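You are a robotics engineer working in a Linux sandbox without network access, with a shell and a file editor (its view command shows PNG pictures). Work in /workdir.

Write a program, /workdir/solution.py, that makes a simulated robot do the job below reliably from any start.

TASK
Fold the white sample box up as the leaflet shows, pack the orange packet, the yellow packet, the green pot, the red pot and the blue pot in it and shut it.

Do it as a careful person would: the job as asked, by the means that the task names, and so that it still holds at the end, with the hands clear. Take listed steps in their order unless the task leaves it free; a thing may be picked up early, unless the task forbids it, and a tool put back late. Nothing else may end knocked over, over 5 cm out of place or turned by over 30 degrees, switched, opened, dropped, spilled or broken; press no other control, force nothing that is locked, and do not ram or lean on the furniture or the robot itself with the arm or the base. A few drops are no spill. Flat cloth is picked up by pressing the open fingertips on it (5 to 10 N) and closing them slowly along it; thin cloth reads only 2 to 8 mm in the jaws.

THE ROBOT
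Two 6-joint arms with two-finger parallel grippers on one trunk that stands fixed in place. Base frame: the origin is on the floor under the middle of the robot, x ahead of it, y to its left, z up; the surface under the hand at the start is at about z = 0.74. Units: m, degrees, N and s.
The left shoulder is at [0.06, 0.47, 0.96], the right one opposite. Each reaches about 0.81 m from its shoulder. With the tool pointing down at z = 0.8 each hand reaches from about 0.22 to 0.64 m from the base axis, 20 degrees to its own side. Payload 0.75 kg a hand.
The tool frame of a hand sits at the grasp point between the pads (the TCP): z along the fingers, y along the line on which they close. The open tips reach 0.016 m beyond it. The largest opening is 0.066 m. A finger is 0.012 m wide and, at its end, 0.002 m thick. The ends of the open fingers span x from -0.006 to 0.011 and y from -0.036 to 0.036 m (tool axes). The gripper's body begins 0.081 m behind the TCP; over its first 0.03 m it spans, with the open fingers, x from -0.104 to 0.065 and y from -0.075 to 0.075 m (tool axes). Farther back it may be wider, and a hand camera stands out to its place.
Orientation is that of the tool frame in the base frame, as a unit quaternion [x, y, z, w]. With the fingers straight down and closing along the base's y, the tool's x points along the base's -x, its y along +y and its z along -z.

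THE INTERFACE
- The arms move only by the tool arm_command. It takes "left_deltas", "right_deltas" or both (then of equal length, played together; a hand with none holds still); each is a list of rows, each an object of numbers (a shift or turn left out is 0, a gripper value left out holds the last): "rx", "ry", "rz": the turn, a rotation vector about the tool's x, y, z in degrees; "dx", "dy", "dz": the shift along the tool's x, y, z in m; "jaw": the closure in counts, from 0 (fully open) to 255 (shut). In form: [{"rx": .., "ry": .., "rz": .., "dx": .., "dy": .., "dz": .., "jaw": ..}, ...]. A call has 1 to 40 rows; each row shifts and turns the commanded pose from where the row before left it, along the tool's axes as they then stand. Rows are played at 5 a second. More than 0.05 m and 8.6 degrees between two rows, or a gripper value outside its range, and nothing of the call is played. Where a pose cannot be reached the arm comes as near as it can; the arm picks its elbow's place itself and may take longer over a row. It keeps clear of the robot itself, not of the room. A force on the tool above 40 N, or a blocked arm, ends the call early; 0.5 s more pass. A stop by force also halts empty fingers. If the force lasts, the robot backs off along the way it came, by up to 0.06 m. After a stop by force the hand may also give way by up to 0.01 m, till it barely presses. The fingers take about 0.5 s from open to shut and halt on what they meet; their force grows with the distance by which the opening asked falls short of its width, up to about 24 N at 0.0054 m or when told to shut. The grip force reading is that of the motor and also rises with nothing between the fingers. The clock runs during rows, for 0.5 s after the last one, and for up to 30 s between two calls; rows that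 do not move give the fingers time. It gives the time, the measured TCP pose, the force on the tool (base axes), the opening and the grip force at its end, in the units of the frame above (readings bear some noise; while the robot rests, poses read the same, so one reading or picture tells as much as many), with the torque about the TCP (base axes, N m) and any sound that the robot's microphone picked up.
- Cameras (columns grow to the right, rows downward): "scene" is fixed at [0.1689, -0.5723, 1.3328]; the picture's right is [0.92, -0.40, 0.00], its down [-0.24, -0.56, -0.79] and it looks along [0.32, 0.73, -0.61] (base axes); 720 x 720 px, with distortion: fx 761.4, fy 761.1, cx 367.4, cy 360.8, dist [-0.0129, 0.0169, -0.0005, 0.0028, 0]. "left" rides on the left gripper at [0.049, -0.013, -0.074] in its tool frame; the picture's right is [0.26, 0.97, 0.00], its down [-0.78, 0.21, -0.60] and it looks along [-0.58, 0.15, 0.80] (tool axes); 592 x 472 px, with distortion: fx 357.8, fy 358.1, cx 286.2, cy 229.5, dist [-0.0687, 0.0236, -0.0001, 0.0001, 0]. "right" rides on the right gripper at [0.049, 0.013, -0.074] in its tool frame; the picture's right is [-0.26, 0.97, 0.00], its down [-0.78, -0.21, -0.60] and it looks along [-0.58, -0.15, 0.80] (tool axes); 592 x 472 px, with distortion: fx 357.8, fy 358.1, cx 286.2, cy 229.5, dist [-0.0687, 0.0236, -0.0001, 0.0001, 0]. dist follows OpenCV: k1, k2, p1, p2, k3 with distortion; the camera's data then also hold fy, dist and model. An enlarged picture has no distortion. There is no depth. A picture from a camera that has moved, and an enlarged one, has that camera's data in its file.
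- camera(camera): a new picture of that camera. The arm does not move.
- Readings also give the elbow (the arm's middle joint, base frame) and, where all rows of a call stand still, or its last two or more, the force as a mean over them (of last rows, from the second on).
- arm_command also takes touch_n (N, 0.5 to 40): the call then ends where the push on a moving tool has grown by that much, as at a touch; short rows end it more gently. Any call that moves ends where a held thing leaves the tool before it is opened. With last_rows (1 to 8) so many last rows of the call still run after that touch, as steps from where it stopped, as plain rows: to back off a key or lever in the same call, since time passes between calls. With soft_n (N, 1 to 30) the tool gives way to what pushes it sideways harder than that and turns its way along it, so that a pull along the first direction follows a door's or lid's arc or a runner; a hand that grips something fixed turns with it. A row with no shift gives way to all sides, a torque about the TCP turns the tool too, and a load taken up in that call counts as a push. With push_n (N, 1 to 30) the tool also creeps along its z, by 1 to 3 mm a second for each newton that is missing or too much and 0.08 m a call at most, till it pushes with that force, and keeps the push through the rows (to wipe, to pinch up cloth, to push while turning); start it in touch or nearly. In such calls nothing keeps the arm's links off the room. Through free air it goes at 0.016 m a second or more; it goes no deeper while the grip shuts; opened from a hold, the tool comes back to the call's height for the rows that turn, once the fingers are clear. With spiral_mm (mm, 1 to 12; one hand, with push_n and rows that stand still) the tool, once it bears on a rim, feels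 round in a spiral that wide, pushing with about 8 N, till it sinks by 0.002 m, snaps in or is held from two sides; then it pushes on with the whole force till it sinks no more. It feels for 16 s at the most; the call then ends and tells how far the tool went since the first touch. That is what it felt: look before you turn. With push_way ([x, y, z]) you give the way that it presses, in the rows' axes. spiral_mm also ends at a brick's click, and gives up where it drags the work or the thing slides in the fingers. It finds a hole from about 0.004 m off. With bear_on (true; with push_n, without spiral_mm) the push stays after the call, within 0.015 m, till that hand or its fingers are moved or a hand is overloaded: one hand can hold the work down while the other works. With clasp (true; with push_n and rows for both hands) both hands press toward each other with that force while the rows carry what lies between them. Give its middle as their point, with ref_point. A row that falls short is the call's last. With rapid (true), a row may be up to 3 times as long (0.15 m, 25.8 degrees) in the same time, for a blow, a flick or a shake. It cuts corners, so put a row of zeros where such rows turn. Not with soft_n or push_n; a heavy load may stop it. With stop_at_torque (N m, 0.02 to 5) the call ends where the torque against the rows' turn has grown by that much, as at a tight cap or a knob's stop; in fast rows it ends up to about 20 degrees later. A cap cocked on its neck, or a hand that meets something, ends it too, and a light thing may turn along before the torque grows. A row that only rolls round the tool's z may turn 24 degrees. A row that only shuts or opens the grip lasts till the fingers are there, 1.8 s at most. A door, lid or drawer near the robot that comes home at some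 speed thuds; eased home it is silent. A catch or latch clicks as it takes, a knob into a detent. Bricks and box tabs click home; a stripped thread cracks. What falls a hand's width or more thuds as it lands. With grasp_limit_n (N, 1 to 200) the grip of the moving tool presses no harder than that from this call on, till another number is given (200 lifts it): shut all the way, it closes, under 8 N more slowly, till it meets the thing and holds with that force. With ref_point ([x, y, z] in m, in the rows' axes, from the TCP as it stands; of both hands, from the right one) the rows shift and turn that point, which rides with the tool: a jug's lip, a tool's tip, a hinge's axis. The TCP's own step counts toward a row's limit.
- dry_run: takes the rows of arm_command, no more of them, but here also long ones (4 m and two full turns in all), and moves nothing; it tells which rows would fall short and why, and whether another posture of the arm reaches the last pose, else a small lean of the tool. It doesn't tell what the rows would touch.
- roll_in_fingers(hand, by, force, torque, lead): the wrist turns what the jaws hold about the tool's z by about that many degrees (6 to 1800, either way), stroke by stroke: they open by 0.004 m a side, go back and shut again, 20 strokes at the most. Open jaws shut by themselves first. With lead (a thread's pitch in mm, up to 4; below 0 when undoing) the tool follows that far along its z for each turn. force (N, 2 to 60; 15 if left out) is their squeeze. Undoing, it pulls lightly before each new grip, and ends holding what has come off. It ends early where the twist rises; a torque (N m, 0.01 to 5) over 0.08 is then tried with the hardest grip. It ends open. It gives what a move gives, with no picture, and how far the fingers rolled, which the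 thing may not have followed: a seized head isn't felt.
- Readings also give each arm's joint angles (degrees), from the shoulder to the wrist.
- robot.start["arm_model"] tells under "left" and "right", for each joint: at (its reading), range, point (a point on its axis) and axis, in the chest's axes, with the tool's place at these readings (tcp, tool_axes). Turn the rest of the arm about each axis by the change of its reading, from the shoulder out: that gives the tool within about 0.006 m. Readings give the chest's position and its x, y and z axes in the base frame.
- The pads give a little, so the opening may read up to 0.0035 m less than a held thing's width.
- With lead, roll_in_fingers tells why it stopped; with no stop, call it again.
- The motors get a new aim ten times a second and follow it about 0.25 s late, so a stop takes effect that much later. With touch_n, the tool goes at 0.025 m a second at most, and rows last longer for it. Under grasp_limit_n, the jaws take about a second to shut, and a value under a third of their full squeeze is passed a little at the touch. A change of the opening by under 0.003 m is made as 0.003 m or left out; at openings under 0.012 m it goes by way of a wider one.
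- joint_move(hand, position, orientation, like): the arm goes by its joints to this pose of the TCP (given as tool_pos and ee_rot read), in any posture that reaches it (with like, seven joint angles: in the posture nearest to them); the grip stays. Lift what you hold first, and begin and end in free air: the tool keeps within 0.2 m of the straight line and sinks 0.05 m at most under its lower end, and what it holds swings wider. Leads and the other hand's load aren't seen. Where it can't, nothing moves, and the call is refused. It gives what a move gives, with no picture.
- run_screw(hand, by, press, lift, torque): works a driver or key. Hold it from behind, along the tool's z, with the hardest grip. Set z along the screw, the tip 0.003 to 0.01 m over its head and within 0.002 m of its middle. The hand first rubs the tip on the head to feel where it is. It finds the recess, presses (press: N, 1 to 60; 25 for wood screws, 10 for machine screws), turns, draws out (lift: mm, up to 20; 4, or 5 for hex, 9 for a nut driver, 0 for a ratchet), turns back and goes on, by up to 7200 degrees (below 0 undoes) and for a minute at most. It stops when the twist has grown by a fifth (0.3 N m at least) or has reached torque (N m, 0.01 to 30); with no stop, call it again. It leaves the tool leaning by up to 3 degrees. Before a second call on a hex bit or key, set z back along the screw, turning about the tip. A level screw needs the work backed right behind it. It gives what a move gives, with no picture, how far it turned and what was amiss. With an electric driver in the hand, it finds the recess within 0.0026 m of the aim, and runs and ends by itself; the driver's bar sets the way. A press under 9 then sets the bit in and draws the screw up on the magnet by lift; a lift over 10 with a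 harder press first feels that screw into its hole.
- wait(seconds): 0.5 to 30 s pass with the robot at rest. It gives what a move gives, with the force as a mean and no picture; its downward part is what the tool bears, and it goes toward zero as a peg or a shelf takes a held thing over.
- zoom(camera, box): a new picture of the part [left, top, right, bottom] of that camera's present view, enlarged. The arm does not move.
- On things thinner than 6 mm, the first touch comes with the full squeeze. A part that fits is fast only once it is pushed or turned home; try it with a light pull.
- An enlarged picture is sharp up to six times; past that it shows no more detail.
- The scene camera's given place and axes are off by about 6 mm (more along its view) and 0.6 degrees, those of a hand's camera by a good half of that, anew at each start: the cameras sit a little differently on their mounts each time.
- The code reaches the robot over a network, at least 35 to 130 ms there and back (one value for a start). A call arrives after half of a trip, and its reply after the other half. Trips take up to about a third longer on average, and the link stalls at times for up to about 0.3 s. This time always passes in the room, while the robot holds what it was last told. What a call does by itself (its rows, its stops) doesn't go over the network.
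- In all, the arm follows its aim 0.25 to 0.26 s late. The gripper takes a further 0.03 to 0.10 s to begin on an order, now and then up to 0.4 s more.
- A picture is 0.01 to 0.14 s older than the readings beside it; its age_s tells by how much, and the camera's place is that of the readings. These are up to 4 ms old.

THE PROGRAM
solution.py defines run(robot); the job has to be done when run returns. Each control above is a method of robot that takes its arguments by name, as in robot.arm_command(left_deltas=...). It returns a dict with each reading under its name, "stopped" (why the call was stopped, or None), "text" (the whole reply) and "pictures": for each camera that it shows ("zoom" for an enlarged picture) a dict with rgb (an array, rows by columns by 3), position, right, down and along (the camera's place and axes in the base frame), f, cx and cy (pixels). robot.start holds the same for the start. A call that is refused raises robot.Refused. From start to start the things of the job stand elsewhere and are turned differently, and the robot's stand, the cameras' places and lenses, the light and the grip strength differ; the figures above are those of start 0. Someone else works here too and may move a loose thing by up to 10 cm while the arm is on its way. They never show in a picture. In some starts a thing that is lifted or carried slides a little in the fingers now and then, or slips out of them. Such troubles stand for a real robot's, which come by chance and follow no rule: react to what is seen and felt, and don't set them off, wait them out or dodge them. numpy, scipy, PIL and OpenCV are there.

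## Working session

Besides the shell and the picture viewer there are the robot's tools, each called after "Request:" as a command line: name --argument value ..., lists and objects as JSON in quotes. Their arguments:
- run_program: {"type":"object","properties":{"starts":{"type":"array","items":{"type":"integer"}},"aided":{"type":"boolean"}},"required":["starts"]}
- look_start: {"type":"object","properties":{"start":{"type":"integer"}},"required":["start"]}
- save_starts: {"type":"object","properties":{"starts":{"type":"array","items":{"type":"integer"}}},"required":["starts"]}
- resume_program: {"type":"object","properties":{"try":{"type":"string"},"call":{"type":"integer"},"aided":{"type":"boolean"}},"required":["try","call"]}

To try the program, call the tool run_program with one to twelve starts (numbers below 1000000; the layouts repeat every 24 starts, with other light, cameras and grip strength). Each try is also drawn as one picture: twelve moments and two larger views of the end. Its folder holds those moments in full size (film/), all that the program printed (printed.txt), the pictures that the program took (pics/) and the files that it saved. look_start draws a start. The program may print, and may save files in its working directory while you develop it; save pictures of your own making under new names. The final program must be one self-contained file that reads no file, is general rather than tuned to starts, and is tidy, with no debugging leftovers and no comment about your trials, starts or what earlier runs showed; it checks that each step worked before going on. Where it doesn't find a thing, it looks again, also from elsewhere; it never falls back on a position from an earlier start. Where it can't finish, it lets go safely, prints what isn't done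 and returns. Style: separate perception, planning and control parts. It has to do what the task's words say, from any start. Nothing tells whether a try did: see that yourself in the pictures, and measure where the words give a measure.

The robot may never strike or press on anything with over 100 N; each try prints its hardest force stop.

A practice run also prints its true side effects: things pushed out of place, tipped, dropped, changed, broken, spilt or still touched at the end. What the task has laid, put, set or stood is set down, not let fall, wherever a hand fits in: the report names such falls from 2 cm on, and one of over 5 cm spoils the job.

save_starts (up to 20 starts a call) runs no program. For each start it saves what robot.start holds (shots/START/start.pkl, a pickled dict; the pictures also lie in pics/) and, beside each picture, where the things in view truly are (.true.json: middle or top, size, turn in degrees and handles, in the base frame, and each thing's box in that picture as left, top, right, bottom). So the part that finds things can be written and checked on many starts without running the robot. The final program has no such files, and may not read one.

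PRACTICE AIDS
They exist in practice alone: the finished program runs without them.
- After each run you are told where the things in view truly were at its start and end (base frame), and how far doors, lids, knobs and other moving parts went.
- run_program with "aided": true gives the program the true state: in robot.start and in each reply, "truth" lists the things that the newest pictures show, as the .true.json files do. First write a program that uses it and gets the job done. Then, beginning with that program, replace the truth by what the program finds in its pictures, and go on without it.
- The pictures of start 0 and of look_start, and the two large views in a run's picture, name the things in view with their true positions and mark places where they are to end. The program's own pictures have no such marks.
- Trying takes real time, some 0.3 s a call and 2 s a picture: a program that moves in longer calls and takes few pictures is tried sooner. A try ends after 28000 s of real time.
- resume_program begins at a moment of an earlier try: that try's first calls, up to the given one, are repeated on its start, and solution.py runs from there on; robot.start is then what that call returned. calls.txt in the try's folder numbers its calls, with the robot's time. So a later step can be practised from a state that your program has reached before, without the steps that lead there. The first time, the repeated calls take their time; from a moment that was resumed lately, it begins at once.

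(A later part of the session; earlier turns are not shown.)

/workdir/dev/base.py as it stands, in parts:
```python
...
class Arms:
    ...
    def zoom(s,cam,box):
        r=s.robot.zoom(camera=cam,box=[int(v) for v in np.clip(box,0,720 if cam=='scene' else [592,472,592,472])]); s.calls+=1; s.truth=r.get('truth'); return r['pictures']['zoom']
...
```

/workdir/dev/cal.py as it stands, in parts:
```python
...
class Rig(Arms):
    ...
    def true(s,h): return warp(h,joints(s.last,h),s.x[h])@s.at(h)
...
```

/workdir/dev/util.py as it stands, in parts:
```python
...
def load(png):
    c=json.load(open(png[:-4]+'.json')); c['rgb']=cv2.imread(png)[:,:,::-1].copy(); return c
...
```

```bash
cd /workdir; ls; ls dev runs; wc -l dev/*.py; cat dev/base.py
```

```text
__pycache__
a.jpg
a.png
b.png
dev
m0.jpg
m1.jpg
m2.jpg
m3.jpg
pics
runs
shots
solution.py
start0
dev:
base.py
cal.py
e1.py
e2.py
e3.py
e4.py
e5.py
fit16.pkl
mk.sh
mosaic.npy
sheet.py
t1.py
t2.py
t3.py
t4.py
t5.py
util.py
vis.py

runs:
003_start8
004_start0
005_start16
006_start6
007_start6
008_start6
009_start6
010_start6
011_start6
012_start6
   76 dev/base.py
   81 dev/cal.py
   26 dev/e1.py
   19 dev/e2.py
   16 dev/e3.py
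   13 dev/e4.py
   22 dev/e5.py
   14 dev/sheet.py
   11 dev/t1.py
   43 dev/t2.py
   48 dev/t3.py
   13 dev/t4.py
   13 dev/t5.py
   15 dev/util.py
   55 dev/vis.py
  465 total
import numpy as np, cv2, json, pickle, time, os
from scipy.spatial.transform import Rotation as Rot
HANDS=('left','right')
def rotv(v): return cv2.Rodrigues(np.asarray(v,float))[0]
def logr(R): return Rot.from_matrix(R).as_rotvec()
def unit(v): v=np.asarray(v,float); return v/np.linalg.norm(v)
def turn(axis,deg): return rotv(unit(axis)*np.radians(deg))
def pose(p=(0,0,0),R=None):
    T=np.eye(4); T[:3,3]=p
    if R is not None: T[:3,:3]=R
    return T
def inv(T): return pose(-T[:3,:3].T@T[:3,3],T[:3,:3].T)
def app(T,P): return np.asarray(P,float)@T[:3,:3].T+T[:3,3]
def about(point,axis,deg):
    R=turn(axis,deg); return pose(np.asarray(point)-R@np.asarray(point),R)
def blend(A,B,s): return pose(A[:3,3]*(1-s)+B[:3,3]*s,A[:3,:3]@rotv(s*logr(A[:3,:3].T@B[:3,:3])))
def axes(z,y):
    z=unit(z); y=np.asarray(y,float); y=unit(y-z*(y@z)); return np.column_stack([np.cross(y,z),y,z])
X,Y,Z=np.eye(3)
DOWN=axes(-Z,Y)
def tool(yaw=0,lean=0,toward=0):
    d=np.array([np.cos(np.radians(toward)),np.sin(np.radians(toward)),0])
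    return turn(np.cross(d,Z),lean)@turn(Z,yaw)@DOWN
SH={'left':np.array([0.06,0.47,0.96]),'right':np.array([0.06,-0.47,0.96])}
LIM=np.array([[-175,175],[-104,70],[2,178],[-175,175],[-105,126],[-175,175]],float)
UP,FORE,WR,KINK=0.3059,0.300,0.200,11.31
def ik(hand,T):
    """canonical joints: azimuth, shoulder, elbow, forearm roll, wrist pitch, wrist roll"""
    w=T[:3,3]-WR*T[:3,2]-SH[hand]; az=np.arctan2(w[1],w[0]); r=np.hypot(w[0],w[1]); d=np.linalg.norm(w)
    if d>UP+FORE-1e-4 or d<0.1: return None
    a=np.arccos((UP*UP+d*d-FORE*FORE)/(2*UP*d)); b=np.arccos((FORE*FORE+d*d-UP*UP)/(2*FORE*d)); e=np.arctan2(w[2],r)
    q2=90-np.degrees(e+a)-KINK; pitch=np.degrees(b-e); q3=pitch+90-q2
    M=(turn(Z,np.degrees(az))@turn(Y,pitch)).T@T[:3,:3]@np.array([[0,0,-1],[0,1,0],[1,0,0.]])
    q4,q5,q6=Rot.from_matrix(M).as_euler('XYX',degrees=True)
    return np.array([np.degrees(az),q2,q3,q4,q5,q6]),d
def reading(r,h): return pose(r[h+'_tool_pos'],Rot.from_quat(r[h+'_ee_rot']).as_matrix())
class Arms:
    def __init__(s,robot):
        s.robot=robot; s.last=robot.start; s.cmd={h:reading(s.last,h) for h in HANDS}; s.calls=0
    def at(s,h): return reading(s.last,h)
    def rows(s,h,way,speed,spin):
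        out=[]; A=s.cmd[h]; speed=min(speed,0.24); spin=min(spin,42)
        for w in way:
            if isinstance(w,np.ndarray):
                n=int(np.ceil(max(np.linalg.norm(w[:3,3]-A[:3,3])/(speed*.2),np.degrees(np.linalg.norm(logr(A[:3,:3].T@w[:3,:3])))/(spin*.2),1)-1e-6))
                out+=[(blend(A,w,(k+1)/n),None) for k in range(n)]; A=w
            else: out.append((A,w))
        return out
    def move(s,left=None,right=None,speed=0.15,spin=40,**opt):
        plan={h:s.rows(h,w if isinstance(w,list) else [w],speed,spin) for h,w in (('left',left),('right',right)) if w is not None}
        n=max(len(p) for p in plan.values())
        for p in plan.values(): p+=[(p[-1][0],None)]*(n-len(p))
        for k in range(0,n,40):
            args={}
            for h,p in plan.items():
                rows=[]
                for T,jaw in p[k:k+40]:
                    D=inv(s.cmd[h])@T; s.cmd[h]=T
                    row=dict(zip(('dx','dy','dz','rx','ry','rz'),map(float,np.r_[D[:3,3],np.degrees(logr(D[:3,:3]))])))
                    if jaw is not None: row['jaw']=jaw
                    rows.append(row)
                args[h+'_deltas']=rows
            s.last=s.robot.arm_command(**args,**opt); s.calls+=1
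            if s.last['stopped'] or 'push_n' in opt:
                for h in plan: s.cmd[h]=s.at(h)
            if s.last['stopped']: break
        return s.last['stopped']
    def look(s,cam):
        r=s.robot.camera(camera=cam); s.calls+=1; s.truth=r.get('truth'); return r['pictures'][cam]
    def zoom(s,cam,box):
        r=s.robot.zoom(camera=cam,box=[int(v) for v in np.clip(box,0,720 if cam=='scene' else [592,472,592,472])]); s.calls+=1; s.truth=r.get('truth'); return r['pictures']['zoom']
def thing(truth,name):
    for t in truth or []:
        if t['name']==name: return t
def box_true(truth):
    b=thing(truth,'white sample box'); return pose([b['centre'][0],b['centre'][1],0.74],turn(Z,b['yaw']-180))
```

```bash
cd /workdir; cat dev/vis.py dev/cal.py; cat dev/mk.sh; cat dev/sheet.py
```

```text
HALF=np.array([(0,183.4),(38.5,183.4),(40.5,186.4),(72,186.4),(74,183.4),(96.3,183.4),(99.3,132),(102.8,131.5),(103,85),(101.5,80),(105,80),(105,139),(138,139),(148.2,118.6),(148.1,80),(150,80),(150,-80),(148.1,-80),(148.2,-113.6),(138,-134),(105,-134),(105,-80),(101.9,-80),(101.9,-130.5),(98.5,-130.5),(98.5,-136.1),(105.2,-137.6),(113.1,-142.7),(121.1,-151.4),(129.2,-163.7),(137.4,-180.1),(137.4,-260.8),(98.5,-276.4),(97.8,-282.8),(92.9,-282.7),(80.9,-322.6),(0,-322.6)])/1000
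SLOT=np.array([(37.5,77.3),(37.5,72.8),(75,72.8),(75,77.3),(37.5,77.3)])/1000
def flat_edges(step=0.004,half=None,slot=None):
    P=[];D=[];N=[];I=[];k=0
    for poly in (HALF if half is None else half,SLOT if slot is None else slot):
        for a,b in zip(poly[:-1],poly[1:]):
            L=np.linalg.norm(b-a); d=(b-a)/L; k+=1
            if L<0.006: continue
            for t in np.linspace(0.002,L-0.002,max(2,int(L/step))):
                for m in (1,-1):
                    p=a+t*d; P.append((m*p[0],p[1],0.003)); D.append((m*d[0],d[1],0)); N.append((-m*d[1],d[0],0)); I.append((k-1,t/L))
    return np.array(P),np.array(D),np.array(N),np.array(I)
def cam_pose(pic):
    u,_,vt=np.linalg.svd(np.column_stack([pic['right'],pic['down'],pic['along']])); return pose(pic['position'],u@vt)
def pixels(pic,Q):
    z=np.maximum(Q[...,2],1e-3); x=Q[...,0]/z; y=Q[...,1]/z
    if pic.get('dist') is not None:
        k1,k2,p1,p2,k3=pic['dist']; r2=np.minimum(x*x+y*y,2); s=1+k1*r2+k2*r2*r2+k3*r2**3
        x,y=x*s+2*p1*x*y+p2*(r2+2*x*x), y*s+p1*(r2+2*y*y)+2*p2*x*y
    return np.stack([pic['f']*x+pic['cx'],pic.get('fy',pic['f'])*y+pic['cy']],-1)
def project(pic,C,P): return pixels(pic,app(inv(C),P))
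def sample(img,uv,border=0):
    uv=uv.astype(np.float32); return cv2.remap(img,uv[...,0],uv[...,1],cv2.INTER_LINEAR,borderValue=border)
def twist(x): return pose(x[:3],rotv(x[3:6]))
def prep(pic):
    rgb=cv2.GaussianBlur(pic['rgb'],(0,0),0.7).astype(np.float32)
    white=rgb.min(2); top=np.percentile(white,90)
    dark=((rgb.max(2)<0.42*top)&(rgb[...,0]<1.25*rgb[...,2]+4)).astype(np.uint8)
    dark=cv2.dilate(cv2.morphologyEx(dark,cv2.MORPH_OPEN,np.ones((9,9),np.uint8)),np.ones((9,9),np.uint8))
    return white/top,(1-dark).astype(np.float32)
def find_edges(pic,im,C,P,D,N,reach):
    white,free=im
    uv=project(pic,C,P); t=project(pic,C,P+1e-3*D)-uv; t/=np.linalg.norm(t,axis=1,keepdims=True)+1e-9
    n=t[:,::-1]*[1,-1]; o=((project(pic,C,P+1e-3*N)-uv)*n).sum(1); n*=np.sign(o)[:,None]
    s=np.arange(-reach-2,reach+2.01,0.5); line=uv[:,None]+s[None,:,None]*n[:,None]
    prof=sum(sample(white,line+k*t[:,None]) for k in (-1.5,0,1.5))/3
    ok=sample(free,line)>0.99
    g=(prof[:,:-4]-prof[:,4:]); lg=g/(prof[:,:-4]+0.1); good=ok[:,:-4]&ok[:,4:]&(prof[:,:-4]>0.35)
    sc=np.where(good,np.minimum(lg,0.3)+0.3*g,0)*(1-0.5*(np.abs(s[2:-2])/(reach+1))**1)
    peak=np.zeros_like(good); peak[:,1:-1]=(g[:,1:-1]>=g[:,2:])&(g[:,1:-1]>=g[:,:-2])&good[:,2:]&good[:,:-2]
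    sc=sc*peak; k=np.clip(sc.argmax(1),1,sc.shape[1]-2); i=np.arange(len(k))
    d=s[2:-2][k]+0.25*(g[i,k+1]-g[i,k-1])/(2*g[i,k]-g[i,k+1]-g[i,k-1]+1e-9)
    vis=ok[:,len(s)//2]&(app(inv(C),P)[:,2]>0.03)
    return vis&(sc[i,k]>0.12), uv+np.clip(d,-reach-2,reach+2)[:,None]*n, n, vis, np.abs(o)
def fit_cam(pic,C,E,reaches=(30,20,12,6,3,3),sig=(0.02,0.1)):
    P,D,N=E[:3]; im=prep(pic); x=np.zeros(6); W=np.diag([1/sig[0]]*3+[1/sig[1]]*3)
    for reach in reaches:
        ok,q,n,vis,ppm=find_edges(pic,im,C@twist(x),P,D,N,reach)
        f=lambda x:((project(pic,C@twist(x),P[ok])-q[ok])*n[ok]).sum(1)
        for it in range(4):
            r=f(x); J=np.column_stack([(f(x+1e-6*e)-r)/1e-6 for e in np.eye(6)])
            w=1/(1+(r/max(0.5,reach/6))**2)/3
            H=J.T@(w[:,None]*J)+W@W; x=x-np.linalg.solve(H,J.T@(w*r)+W@W@x)
    r=f(x)
    return dict(C=C@twist(x),ok=ok,r=r,vis=vis,ppm=ppm,H=H,q=q,n=n)
from scipy.optimize import least_squares
LINK_TO_TOOL=np.array([[0,0,1.],[0,1,0],[-1,0,0]])
def fk(hand,q):
    R=turn(Z,q[0])@turn(Y,q[1]); p=SH[hand]+R@[0.06,0,0.3]; R=R@turn(Y,q[2]-90); p=p+R@[FORE,0,0]
    R=R@turn(X,q[3])@turn(Y,q[4])@turn(X,q[5]); return pose(p+R@[WR,0,0],R@LINK_TO_TOOL)
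def joints(r,h):
    return np.array(r[h+'_joint angles'])[[0,1,3,4,5,6]]*([-1,1,1,-1,1,-1] if h=='left' else 1)
def warp(h,q,x): return pose(x[12:15])@fk(h,q+x[:6])@inv(fk(h,q))
def planar(b): return pose([b[0],b[1],0.74],turn(Z,b[2]))
class Rig(Arms):
    """commands and readings in the true frame"""
    def __init__(s,robot,state=None):
        super().__init__(robot); s.x={h:np.zeros(15) for h in HANDS}; s.views=[]; s.B=None; s.truth=robot.start.get('truth')
        if state: s.__dict__.update(pickle.load(open(state,'rb')))
    def save(s,name):
        pickle.dump({k:v for k,v in s.__dict__.items() if k not in('robot','last')},open(name+'.pkl','wb')); print('saved',name,'call',s.calls)
    def true(s,h): return warp(h,joints(s.last,h),s.x[h])@s.at(h)
    def aim(s,h):
        k=ik(h,s.cmd[h]); return warp(h,k[0] if k else joints(s.last,h),s.x[h])@s.cmd[h]
    def order(s,h,T):
        k=ik(h,pose(-s.x[h][12:15])@T)
        if k is None: raise Exception('out of reach %s %s'%(h,T[:3,3]))
        return inv(warp(h,k[0]-s.x[h][:6],s.x[h]))@T
    def go(s,left=None,right=None,**opt):
        w={h:[s.order(h,T) if isinstance(T,np.ndarray) else T for T in (v if isinstance(v,list) else [v])] for h,v in (('left',left),('right',right)) if v is not None}
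        return s.move(**w,**opt)
    def settle(s,h,T,tol=0.001,tries=4):
        C=T.copy()
        for k in range(tries):
            e=T[:3,3]-s.true(h)[:3,3]
            if np.linalg.norm(e)<tol: break
            C[:3,3]+=e*(0.9 if k==0 else 0.7); s.go(**{h:[C,None]})
        return T[:3,3]-s.true(h)[:3,3]
    def cam(s,h,pic): return warp(h,joints(s.last,h),s.x[h])@cam_pose(pic)@twist(s.x[h][6:12])
    def sight(s,h):
        pic=s.look(h); F=fit_cam(pic,inv(s.B)@s.cam(h,pic),flat_edges(),sig=(0.05,0.2))
        good=F['ok'].sum()>80 and (abs(F['r'])<1).sum()>0.75*F['vis'].sum()
        if good: s.views.append(dict(h=h,q=joints(s.last,h),Cr=cam_pose(pic),C=F['C'],L=np.linalg.inv(np.linalg.cholesky(np.linalg.inv(F['H']*10)+np.diag([0.0003**2]*3+[0.001**2]*3)))))
        return good
    def calibrate(s):
        sig=np.r_[[.5,.5,.5,2,2,2],[.003]*3,[.006]*3,[.003]*3]; b0=np.array([*s.B[:2,3],np.degrees(np.arctan2(s.B[1,0],s.B[0,0]))])
        def f(v):
            x={'left':v[:15]*sig,'right':v[15:30]*sig}; B=planar(b0+v[30:]*[.05,.05,10]); out=[v]
            for w in s.views:
                D=inv(B@w['C'])@warp(w['h'],w['q'],x[w['h']])@w['Cr']@twist(x[w['h']][6:12]); out.append(w['L']@np.r_[D[:3,3],logr(D[:3,:3])])
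            return np.concatenate(out)
        r=least_squares(f,np.zeros(33)); v=r.x; s.x={'left':v[:15]*sig,'right':v[15:30]*sig}; s.B=planar(b0+v[30:]*[.05,.05,10])
        return r.cost
    def angles(s):
        return ' '.join('%s=%.0f'%(SHORT.get(t['name'][17:],t['name'][17:]),t['now']) for t in s.last.get('truth',[]) if 'now' in t and 'white' in t['name'] and abs(t['now'])>0.7)
    def say(s,tag,h):
        T=inv(s.B)@s.true(h); b=thing(s.last.get('truth'),'white sample box')
        print(tag,'tip',(app(T,[0.004,0,0.016])*1000).round(1),'lag',((s.aim(h)[:3,3]-s.true(h)[:3,3])*1000).round(0),'F',s.last[h+'_contact_force'],'w',s.last[h+'_grip_width'],s.last['stopped'] or '',s.angles(),(b['centre'],b['yaw'],b['tilt']) if b else '')
SHORT={'left side':'SF','right side':'SN','left front ear':'EFF','right front ear':'ENF','left back ear':'EFB','right back ear':'ENB','front wall':'FW','wall top':'WT','inner wall':'IW','back wall':'BW','lid':'LID','lid flap':'FL','left lid wing':'WF','right lid wing':'WN'}
PARK={'left':pose([0.33,0.40,1.03],tool(-10)),'right':pose([0.33,-0.38,1.03],tool(10))}
def survey(a):
    for h in HANDS:
        sg=1 if h=='left' else -1
        c=app(a.B,[0,0.03 if h=='left' else -0.17,0]); az=np.degrees(np.arctan2(*(c[:2]-SH[h][:2])[::-1]))
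        for yaw,lean,tow,z in ((0,0,0,0.95),(-70,10,0,0.90),(-30,30,70,0.86),(40,30,-70,0.88),(80,10,0,0.86),(0,35,0,0.92),(10,-15,0,0.84)):
            R=tool(az+sg*yaw,lean,az+sg*tow); look=R@np.array([-.58,0,.8]); look[2]=min(look[2],-0.6)
            p=c+look*(z-0.74)/look[2]; p[0]=np.clip(p[0],0.28,0.45); T=pose(p,R)
            while (ik(h,T) or (0,1))[1]>0.585: T[:2,3]-=0.01*unit(p[:2]-SH[h][:2])
            a.move(**{h:[T,None]})
            if a.sight(h) and len(a.views)%2: a.calibrate()
        a.move(**{h:PARK[h]})
    print('cal',len(a.views),a.calibrate(),a.B[:2,3],np.degrees(np.arctan2(a.B[1,0],a.B[0,0])))
    for h in HANDS: print(h,a.x[h][:6].round(2),(a.x[h][6:]*1000).round(1))
def tipat(B,p,R,off=(0.004,0,0.016)):
    """tool pose with the fingertip at p (mm, box frame), R in the box frame"""
    return B@pose(np.asarray(p)/1000,R)@pose(-np.asarray(off))
np.set_printoptions(suppress=True,linewidth=200,precision=3)
def jaw(mm): return int(round(np.clip(255*(1-mm/66),0,255)))
def snap(a,name,cams=('scene',),at=(0,0,0),half=0.2):
    for c in cams:
        if c=='scene':
            sc=a.sc if hasattr(a,'sc') else a.look('scene'); a.sc=sc; C=cam_pose(sc); P=app(a.B,np.asarray(at)/1000); uv=project(sc,C,P); r=half*sc['f']/np.linalg.norm(P-C[:3,3])
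            p=a.zoom('scene',np.clip([uv[0]-r,uv[1]-r,uv[0]+r,uv[1]+r],0,720))
        else: p=a.look(c)
        a.nsnap=getattr(a,'nsnap',0)+1
        cv2.imwrite('s%03d_%s_%s.jpg'%(a.nsnap,name,c),p['rgb'][:,:,::-1])
#!/bin/bash
cd /workdir/dev; cat base.py vis.py cal.py $1 > ../solution.py; cat >> ../solution.py <<'EE'

_run=run
def run(robot):
    import sys, traceback
    out=sys.stdout; sys.stdout=open('out.txt','w')
    try: _run(robot)
    except Exception: traceback.print_exc(file=sys.stdout)
    sys.stdout.close(); sys.stdout=out
EE
python3 -m py_compile ../solution.py
import sys,glob,cv2,numpy as np,os
d=sorted(glob.glob('/workdir/runs/*'),key=os.path.getmtime)[-1] if len(sys.argv)<2 or sys.argv[1]=='-' else glob.glob('/workdir/runs/'+sys.argv[1]+'*')[0]
pat=sys.argv[2] if len(sys.argv)>2 else ''; S=int(sys.argv[3]) if len(sys.argv)>3 else 400
import re
fs=[f for f in sorted(glob.glob(d+'/s[0-9]*.jpg')) if re.search(pat,os.path.basename(f))]
ims=[]
for f in fs:
    im=cv2.imread(f); k=S/max(im.shape[:2]); im=cv2.resize(im,None,fx=k,fy=k,interpolation=cv2.INTER_AREA); o=np.zeros((S,S,3),np.uint8); o[:im.shape[0],:im.shape[1]]=im[:S,:S]
    cv2.putText(o,os.path.basename(f)[1:-4],(3,14),0,0.45,(0,0,255),1); ims.append(o)
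n=min(len(ims),1600//S)
if ims:
    ims+=[ims[0]*0]*(-len(ims)%n); cv2.imwrite('/workdir/a.jpg',np.vstack([np.hstack(ims[i:i+n]) for i in range(0,len(ims),n)]))
print(d,len(fs))
if len(sys.argv)<=2 or len(sys.argv)>4: print(open(d+'/out.txt').read())
```

```bash
cd /workdir; cat dev/e3.py dev/e4.py dev/e5.py; cat dev/util.py; ls start0 start0/pics; cat start0/pics/000_scene.true.json 2>/dev/null | head -c 6000; ls shots/6
```

```text
def run(robot):
    a=Rig(robot,'/workdir/runs/006_start6/cal.pkl'); h='left'; a.look('scene')
    def P(u,z,roll,w): return tipat(a.B,[u,0,z],turn(Y,roll)@tool(-90),(0.004,w/2000,0.016))
    for lim in (4,8):
        T=P(-87,15,-2.6,66); a.go(left=[P(-87,60,0,66),0,T,None]); a.settle(h,T); a.say('hover',h)
        a.go(left=[P(-87,-10,-2.6,66),None],speed=0.05); a.say('down',h); a.look(h)
        a.go(left=[jaw(50),None,None,None,None,None],grasp_limit_n=lim); a.say('close',h); print(a.last['left_grasp_force'])
        w=a.last['left_grip_width']*1000; ub=app(inv(a.B)@a.true(h),[0.004,w/2000,0.016])[0]*1000
        for roll in (0,3,6,12,20,30,40):
            a.go(left=[P(ub,-10,roll,w),None],spin=15); a.say('roll%d'%roll,h); print('   ',a.last['left_grasp_force'])
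            if roll in (6,30): snap(a,'r%d'%roll,('left',))
        a.go(left=[0,None,None]); a.say('open',h)
        a.go(left=[P(-80,60,40,66),None]); a.say('away',h)
        a.last=robot.wait(seconds=5); a.calls+=1; a.say('5s',h)
        if thing(a.last['truth'],'white sample box right side')['now']>8: break
    a.save('end')
def run(robot):
    a=Rig(robot,'/workdir/runs/006_start6/cal.pkl'); shots=[]
    tip=np.array([0.37,0.0,0.83])
    # right camera looks along +y and down at the left fingers
    R=tool(90,45,90); Tr=pose([0.37,-0.10,0.835],R); a.go(right=[Tr,None])
    for yaw,w in ((-90,66),(-90,30),(-90,0),(0,0),(0,66)):
        T=pose(tip,tool(yaw,0,0) if yaw else tool(0)); a.go(left=[T,jaw(w),None,None,None]); 
        p=a.look('right'); C=a.cam('right',p); uv=project(p,C,app(a.true('left'),[0,0,-0.03]))
        z=a.zoom('right',[uv[0]-120,uv[1]-120,uv[0]+120,uv[1]+120]); shots.append((z,inv(a.true('left'))@C,a.last['left_grip_width']))
    a.go(right=PARK['right']); a.go(left=[pose([0.36,0.03,0.80],tool(-90)),None]); own=[]
    for j in (0,32,64,96,128,160,192,224,255):
        a.move(left=[j,None,None,None]); p=a.look('left'); own.append((p,a.last['left_grip_width'],inv(a.true('left'))@a.cam('left',p))); print(j,a.last['left_grip_width'])
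    pickle.dump((shots,own),open('shots.pkl','wb'))
def run(robot):
    a=Rig(robot,'/workdir/runs/006_start6/cal.pkl'); log=[]
    def rec(tag):
        log.append((tag,{h:a.cmd[h].copy() for h in HANDS},{k:v for k,v in a.last.items() if k not in('truth','text')}))
    q0={h:ik(h,pose([0.36,0.22*s,0.88],tool(-50*s,15,-50*s)))[0] for h,s in (('left',1),('right',-1))}
    a.move(left=[fk('left',q0['left']),255],right=[fk('right',q0['right']),255])
    for j in range(6):
        for d,sp in ((5,40),(-5,40),(5,4),(-5,4)):
            w={}
            for h in HANDS:
                q=q0[h].copy(); q[j]+=(d/2 if j<3 else d*1.5); w[h]=fk(h,q)
            a.move(**w,spin=sp*(1 if j<3 else 3),speed=1e-2*sp); rec((j,d,sp,0))
            for k in (1,2):
                a.last=robot.wait(seconds=0.5*k*k); rec((j,d,sp,k))
    # press on the card
    for h,v,s in (('left',40,1),('right',-150,-1)):
        for R in (tool(-50*s,15,-50*s),tool(-90*s,30,-10*s),tool(0,30,-100*s)):
            a.go(**{h:[tipat(a.B,[0,v,60],R),tipat(a.B,[0,v,10],R)]})
            for z in (-5,-10,-15): a.go(**{h:[tipat(a.B,[0,v,z],R),None,None,None]}); rec((h,z))
            a.go(**{h:[tipat(a.B,[0,v,60],R)]})
        a.go(**{h:PARK[h]})
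    pickle.dump(log,open('log.pkl','wb'))
import numpy as np, cv2, json, pickle, glob
def proj(c,P):
    P=np.asarray(P,float); d=P-np.asarray(c['position'])
    z=d@np.asarray(c['along']); x=d@np.asarray(c['right'])/z; y=d@np.asarray(c['down'])/z
    if c.get('dist') is not None:
        k1,k2,p1,p2,k3=c['dist']; r2=np.minimum(x*x+y*y,3); s=1+k1*r2+k2*r2*r2+k3*r2**3
        x,y=x*s+2*p1*x*y+p2*(r2+2*x*x), y*s+p1*(r2+2*y*y)+2*p2*x*y
    return np.stack([c['f']*x+c['cx'],c.get('fy',c['f'])*y+c['cy']],-1)
def load(png):
    c=json.load(open(png[:-4]+'.json')); c['rgb']=cv2.imread(png)[:,:,::-1].copy(); return c
def ortho(c,o,ex,ey,w,h,res):
    j,i=np.meshgrid(np.arange(w),np.arange(h))
    P=np.asarray(o)+j[...,None]*res*np.asarray(ex)+i[...,None]*res*np.asarray(ey)
    uv=proj(c,P).astype(np.float32)
    return cv2.remap(c['rgb'],uv[...,0],uv[...,1],cv2.INTER_LINEAR)
start0:
pics

start0/pics:
000_left.json
000_left.png
000_right.json
000_right.png
000_scene.json
000_scene.png
pics
start.pkl
```

View /workdir/start0/pics/000_scene.png

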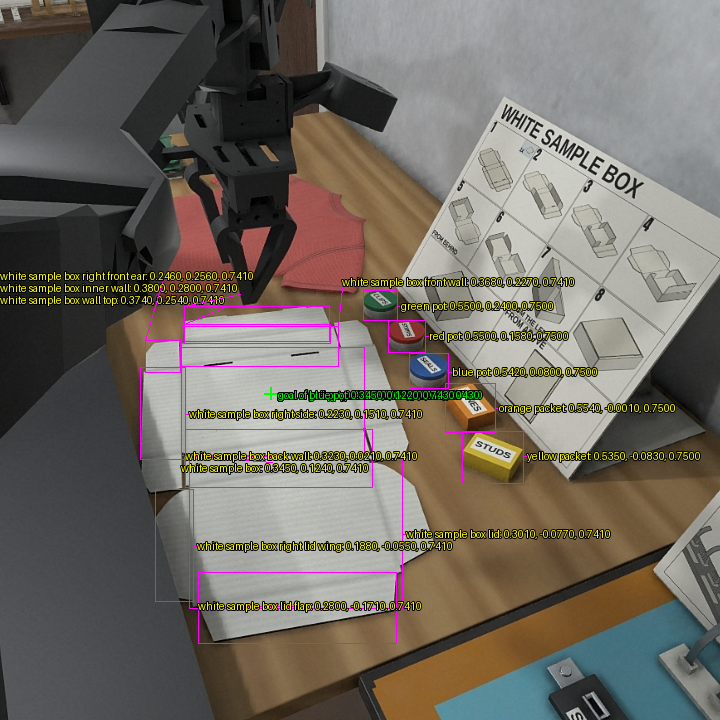

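```bash
cd /workdir; ls shots/6/pics; python3 -c "
import json
d=json.load(open([f for f in __import__('glob').glob('shots/6/pics/*scene*.true.json')][0]))
for t in (d if isinstance(d,list) else d.get('things',d)): print(t)
"; ls pics | head; ls runs/012_start6 runs/006_start6; cat runs/011_start6/out.txt
```

```text
000_left.json
000_left.png
000_left.true.json
000_right.json
000_right.png
000_right.true.json
000_scene.json
000_scene.png
000_scene.true.json
{'name': 'white sample box', 'centre': [0.389, 0.011, 0.741], 'size': [0.203, 0.163, 0.003], 'yaw': -177.0, 'tilt': 0, 'foot_top_z': [0.74, 0.743], 'box': [251, 333, 445, 473]}
{'name': 'orange packet', 'centre': [0.598, -0.048, 0.75], 'size': [0.055, 0.036, 0.021], 'yaw': -99.0, 'tilt': 0, 'foot_top_z': [0.74, 0.761], 'box': [490, 359, 533, 404]}
{'name': 'white sample box inside', 'top': [0.389, 0.01, 0.743], 'size': [0.176, 0.126], 'yaw': -177.0}
{'name': 'yellow packet', 'centre': [0.607, -0.196, 0.75], 'size': [0.055, 0.036, 0.021], 'yaw': -97.0, 'tilt': 0, 'foot_top_z': [0.74, 0.761], 'box': [553, 441, 604, 493]}
{'name': 'green pot', 'centre': [0.554, 0.194, 0.75], 'size': [0.048, 0.048, 0.021], 'yaw': -89.0, 'tilt': 0, 'foot_top_z': [0.74, 0.761], 'box': [391, 260, 424, 290]}
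{'name': 'red pot', 'centre': [0.6, 0.108, 0.75], 'size': [0.048, 0.048, 0.021], 'yaw': -102.0, 'tilt': 0, 'foot_top_z': [0.74, 0.761], 'box': [444, 288, 478, 320]}
{'name': 'blue pot', 'centre': [0.596, 0.031, 0.75], 'size': [0.048, 0.048, 0.021], 'yaw': -80.0, 'tilt': 0, 'foot_top_z': [0.74, 0.761], 'box': [465, 323, 500, 358]}
{'name': 'white sample box wall top', 'centre': [0.382, 0.144, 0.741], 'moves': 'turns', 'axis': [1.0, 0.06, 0.0], 'pivot': [0.382, 0.141, 0.741], 'now': -0.0, 'shut_open': [90.0, 0.0], 'box': [242, 309, 373, 353]}
{'name': 'white sample box inner wall', 'centre': [0.38, 0.171, 0.741], 'handles': [[0.379, 0.187, 0.741]], 'moves': 'turns', 'axis': [1.0, 0.06, 0.0], 'pivot': [0.382, 0.148, 0.741], 'now': 0.0, 'shut_open': [90.0, 0.0], 'box': [233, 293, 372, 351]}
{'name': 'white sample box front wall', 'centre': [0.383, 0.117, 0.741], 'moves': 'turns', 'axis': [1.0, 0.06, 0.0], 'pivot': [0.385, 0.093, 0.741], 'now': -0.0, 'shut_open': [90.0, 0.0], 'box': [240, 311, 389, 378]}
{'name': 'white sample box right front ear', 'centre': [0.258, 0.112, 0.741], 'handles': [[0.261, 0.135, 0.741]], 'moves': 'turns', 'axis': [1.0, 0.06, 0.0], 'pivot': [0.259, 0.082, 0.741], 'now': -0.0, 'shut_open': [90.0, 0.0], 'box': [229, 350, 251, 383]}
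{'name': 'white sample box back wall', 'centre': [0.395, -0.094, 0.741], 'moves': 'turns', 'axis': [-1.0, -0.06, 0.0], 'pivot': [0.394, -0.07, 0.741], 'now': -0.0, 'shut_open': [90.0, 0.0], 'box': [295, 416, 464, 504]}
{'name': 'white sample box right back ear', 'centre': [0.27, -0.101, 0.741], 'handles': [[0.275, -0.121, 0.741]], 'moves': 'turns', 'axis': [-1.0, -0.06, 0.0], 'pivot': [0.268, -0.074, 0.741], 'now': 0.0, 'shut_open': [90.0, 0.0], 'box': [258, 470, 309, 518]}
{'name': 'white sample box lid', 'centre': [0.401, -0.195, 0.741], 'moves': 'turns', 'axis': [-1.0, -0.06, 0.0], 'pivot': [0.396, -0.118, 0.741], 'now': 0.0, 'shut_open': [90.0, 0.0], 'box': [314, 445, 528, 619]}
{'name': 'white sample box right lid wing', 'centre': [0.286, -0.204, 0.741], 'handles': [[0.273, -0.216, 0.741]], 'moves': 'turns', 'axis': [-0.06, 1.0, 0.0], 'pivot': [0.304, -0.2, 0.741], 'now': 0.0, 'shut_open': [90.0, 0.0], 'box': [297, 506, 365, 616]}
{'name': 'white sample box right side', 'centre': [0.264, 0.004, 0.741], 'moves': 'turns', 'axis': [-0.06, 1.0, 0.0], 'pivot': [0.288, 0.006, 0.741], 'now': 0.0, 'shut_open': [90.0, 0.0], 'box': [233, 380, 295, 484]}
runs/006_start6:
cal.pkl
calls.txt
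film
film.png
out.txt
pics
printed.txt
shots.pkl
solution.py

runs/012_start6:
calls.txt
film
film.png
log.pkl
out.txt
printed.txt
solution.py
Traceback (most recent call last):
  File "solution.py", line 240, in run
    try: _run(robot)
         ~~~~^^^^^^^
  File "solution.py", line 224, in run
    a.move(**w,spin=sp*(1 if j<3 else 3),speed=1e-2*sp); rec((j,d,sp,0))
    ~~~~~~^^^^^^^^^^^^^^^^^^^^^^^^^^^^^^^^^^^^^^^^^^^^^
  File "solution.py", line 63, in move
    s.last=s.robot.arm_command(**args,**opt); s.calls+=1
           ~~~~~~~~~~~~~~~~~~~^^^^^^^^^^^^^^
Refused: row 1 steps farther than a row can; nothing moved
```

```bash
cd /workdir; cat runs/010_start6/out.txt | head -60; cat runs/009_start6/out.txt | head -40; ls pics | head; ls -la a.png b.png m0.jpg; ls runs/003_start8/pics runs/004_start0/pics | head -40
```

```text
hover tip [-121.8    2.3    9.2] lag [-2. -1.  2.] F [-1.3, 1.3, 0.5] w 0.066   ([0.389, 0.011, 0.741], -177.0, 0)
down tip [-121.2    0.5    1. ] lag [  1.  -0. -12.] F [-8.0, 17.6, 20.8] w 0.066   ([0.389, 0.011, 0.741], -177.0, 0)
close tip [-122.     0.1    0.9] lag [  2.   0. -12.] F [-7.1, 17.2, 21.7] w 0.0639   ([0.389, 0.011, 0.741], -177.0, 0)
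3.3
roll0 tip [-119.    -4.     1.8] lag [ -3.   4. -12.] F [-4.4, 8.9, 13.5] w 0.0582   ([0.39, 0.01, 0.741], -176.0, 0)
    6.4
roll3 tip [-115.3   -4.2    3.2] lag [ -7.   4. -12.] F [0.2, 1.1, 13.0] w 0.0501   ([0.389, 0.01, 0.741], -176.0, 0)
    0.1
roll6 tip [-115.1   -4.4    4.7] lag [ -7.   4. -11.] F [-1.0, 4.8, 12.7] w 0.0501   ([0.389, 0.01, 0.741], -176.0, 0)
    0.1
roll12 tip [-114.9   -4.     7.6] lag [ -6.   3. -11.] F [-2.2, 4.6, 10.1] w 0.0501   ([0.389, 0.01, 0.741], -176.0, 0)
    0.3
roll20 tip [-114.1   -3.9   11.1] lag [ -6.   3. -10.] F [-2.3, 2.0, 7.3] w 0.0501   ([0.389, 0.01, 0.741], -176.0, 0)
    0.0
roll30 tip [-112.4   -3.6   15.7] lag [ -5.   3. -10.] F [-1.6, 2.4, 7.0] w 0.0498   ([0.389, 0.01, 0.741], -176.0, 0)
    0.1
roll40 tip [-109.6   -3.6   19.6] lag [-5.  3. -9.] F [-3.2, 5.3, 7.1] w 0.0498   ([0.389, 0.01, 0.741], -176.0, 0)
    0.0
open tip [-113.8   -4.9   24.1] lag [ -1.   5. -14.] F [0.3, 0.7, 14.7] w 0.0639   ([0.39, 0.009, 0.741], -176.0, 0)
away tip [-108.7    3.6   67.7] lag [ 4. -3. 14.] F [-0.2, -1.0, -2.7] w 0.0657   ([0.39, 0.011, 0.742], -177.0, 0)
5s tip [-107.8    2.7   69.9] lag [ 3. -2. 11.] F [2.0, -0.7, -2.5] w 0.0657   ([0.39, 0.011, 0.742], -177.0, 0)
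hover tip [-120.8    0.3   12. ] lag [-3.  1. -1.] F [-0.5, 1.6, 0.5] w 0.0657   ([0.39, 0.011, 0.742], -177.0, 0)
down tip [-120.8    0.6    1. ] lag [  1.  -0. -12.] F [-7.1, 17.6, 24.0] w 0.066   ([0.39, 0.011, 0.742], -177.0, 0)
close tip [-121.3   -4.3    0.8] lag [  1.   4. -12.] F [-3.8, 7.7, 17.7] w 0.0525   ([0.39, 0.008, 0.741], -176.0, 0)
7.0
roll0 tip [-121.1   -5.3    1.9] lag [ -0.   5. -12.] F [-4.0, 7.3, 15.4] w 0.0522  SN=2 ([0.391, 0.008, 0.741], -175.0, 0)
    6.3
roll3 tip [-120.8   -5.3    3.7] lag [ -1.   5. -12.] F [-3.0, 4.7, 15.1] w 0.0522  SN=6 ([0.391, 0.008, 0.741], -175.0, 0)
    5.6
roll6 tip [-120.8   -5.4    4.9] lag [ -0.   5. -12.] F [-3.7, 6.8, 13.6] w 0.0522  SN=9 ([0.391, 0.008, 0.741], -175.0, 0)
    5.3
roll12 tip [-119.6   -5.4    7.8] lag [ -1.   5. -12.] F [-4.1, 4.8, 11.9] w 0.0501   ([0.391, 0.008, 0.741], -175.0, 0)
    0.1
roll20 tip [-118.5   -5.6   11.4] lag [ -1.   5. -13.] F [-2.9, 3.7, 11.9] w 0.0498   ([0.391, 0.008, 0.741], -175.0, 0)
    0.1
roll30 tip [-116.4   -5.6   15.7] lag [ -2.   5. -13.] F [-3.9, 4.6, 11.9] w 0.0498   ([0.391, 0.008, 0.741], -175.0, 0)
    0.0
roll40 tip [-113.5   -5.5   19.7] lag [ -2.   5. -13.] F [-4.1, 4.1, 11.1] w 0.0495   ([0.391, 0.008, 0.741], -175.0, 0)
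    0.1
open tip [-117.6   -6.6   24. ] lag [  2.   7. -17.] F [-2.2, 3.2, 17.6] w 0.0636   ([0.392, 0.007, 0.741], -175.0, 0)
away tip [-106.9    5.7   66.4] lag [ 2. -5. 15.] F [-0.4, 0.1, -3.0] w 0.0657   ([0.392, 0.009, 0.742], -176.0, 0)
5s tip [-106.3    5.2   68.9] lag [ 1. -5. 12.] F [-0.6, -0.6, -1.5] w 0.0657   ([0.392, 0.009, 0.742], -176.0, 0)
saved end call 72
0 0.066
32 0.0579
64 0.0489
96 0.0411
128 0.033
160 0.0249
192 0.0159
224 0.0081
255 0.0
-rw-r--r-- 1 agent agent 1089171 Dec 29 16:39 a.png
-rw-r--r-- 1 agent agent 1425185 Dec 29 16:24 b.png
-rw-r--r-- 1 agent agent  930465 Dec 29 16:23 m0.jpg
runs/003_start8/pics:
000_left.json
000_left.png
000_right.json
000_right.png
000_scene.json
000_scene.png
001_zoom.json
001_zoom.png
002_zoom.json
002_zoom.png
003_zoom.json
003_zoom.png
004_zoom.json
004_zoom.png
005_zoom.json
005_zoom.png
006_zoom.json
006_zoom.png
007_zoom.json
007_zoom.png

runs/004_start0/pics:
000_left.json
000_left.png
000_right.json
000_right.png
000_scene.json
000_scene.png
030_left.json
030_left.png
```

```bash
cd /workdir; ls runs/003_start8/pics/*zoom.png; python3 -c "
import cv2,glob,numpy as np
fs=sorted(glob.glob('runs/003_start8/pics/*zoom.png'))
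ims=[cv2.resize(cv2.imread(f),(400,400)) for f in fs[:12]]
ims+=[ims[0]*0]*(-len(ims)%4)
cv2.imwrite('a.jpg',np.vstack([np.hstack(ims[i:i+4]) for i in range(0,len(ims),4)]))"
```

```text
runs/003_start8/pics/001_zoom.png
runs/003_start8/pics/002_zoom.png
runs/003_start8/pics/003_zoom.png
runs/003_start8/pics/004_zoom.png
runs/003_start8/pics/005_zoom.png
runs/003_start8/pics/006_zoom.png
runs/003_start8/pics/007_zoom.png
```

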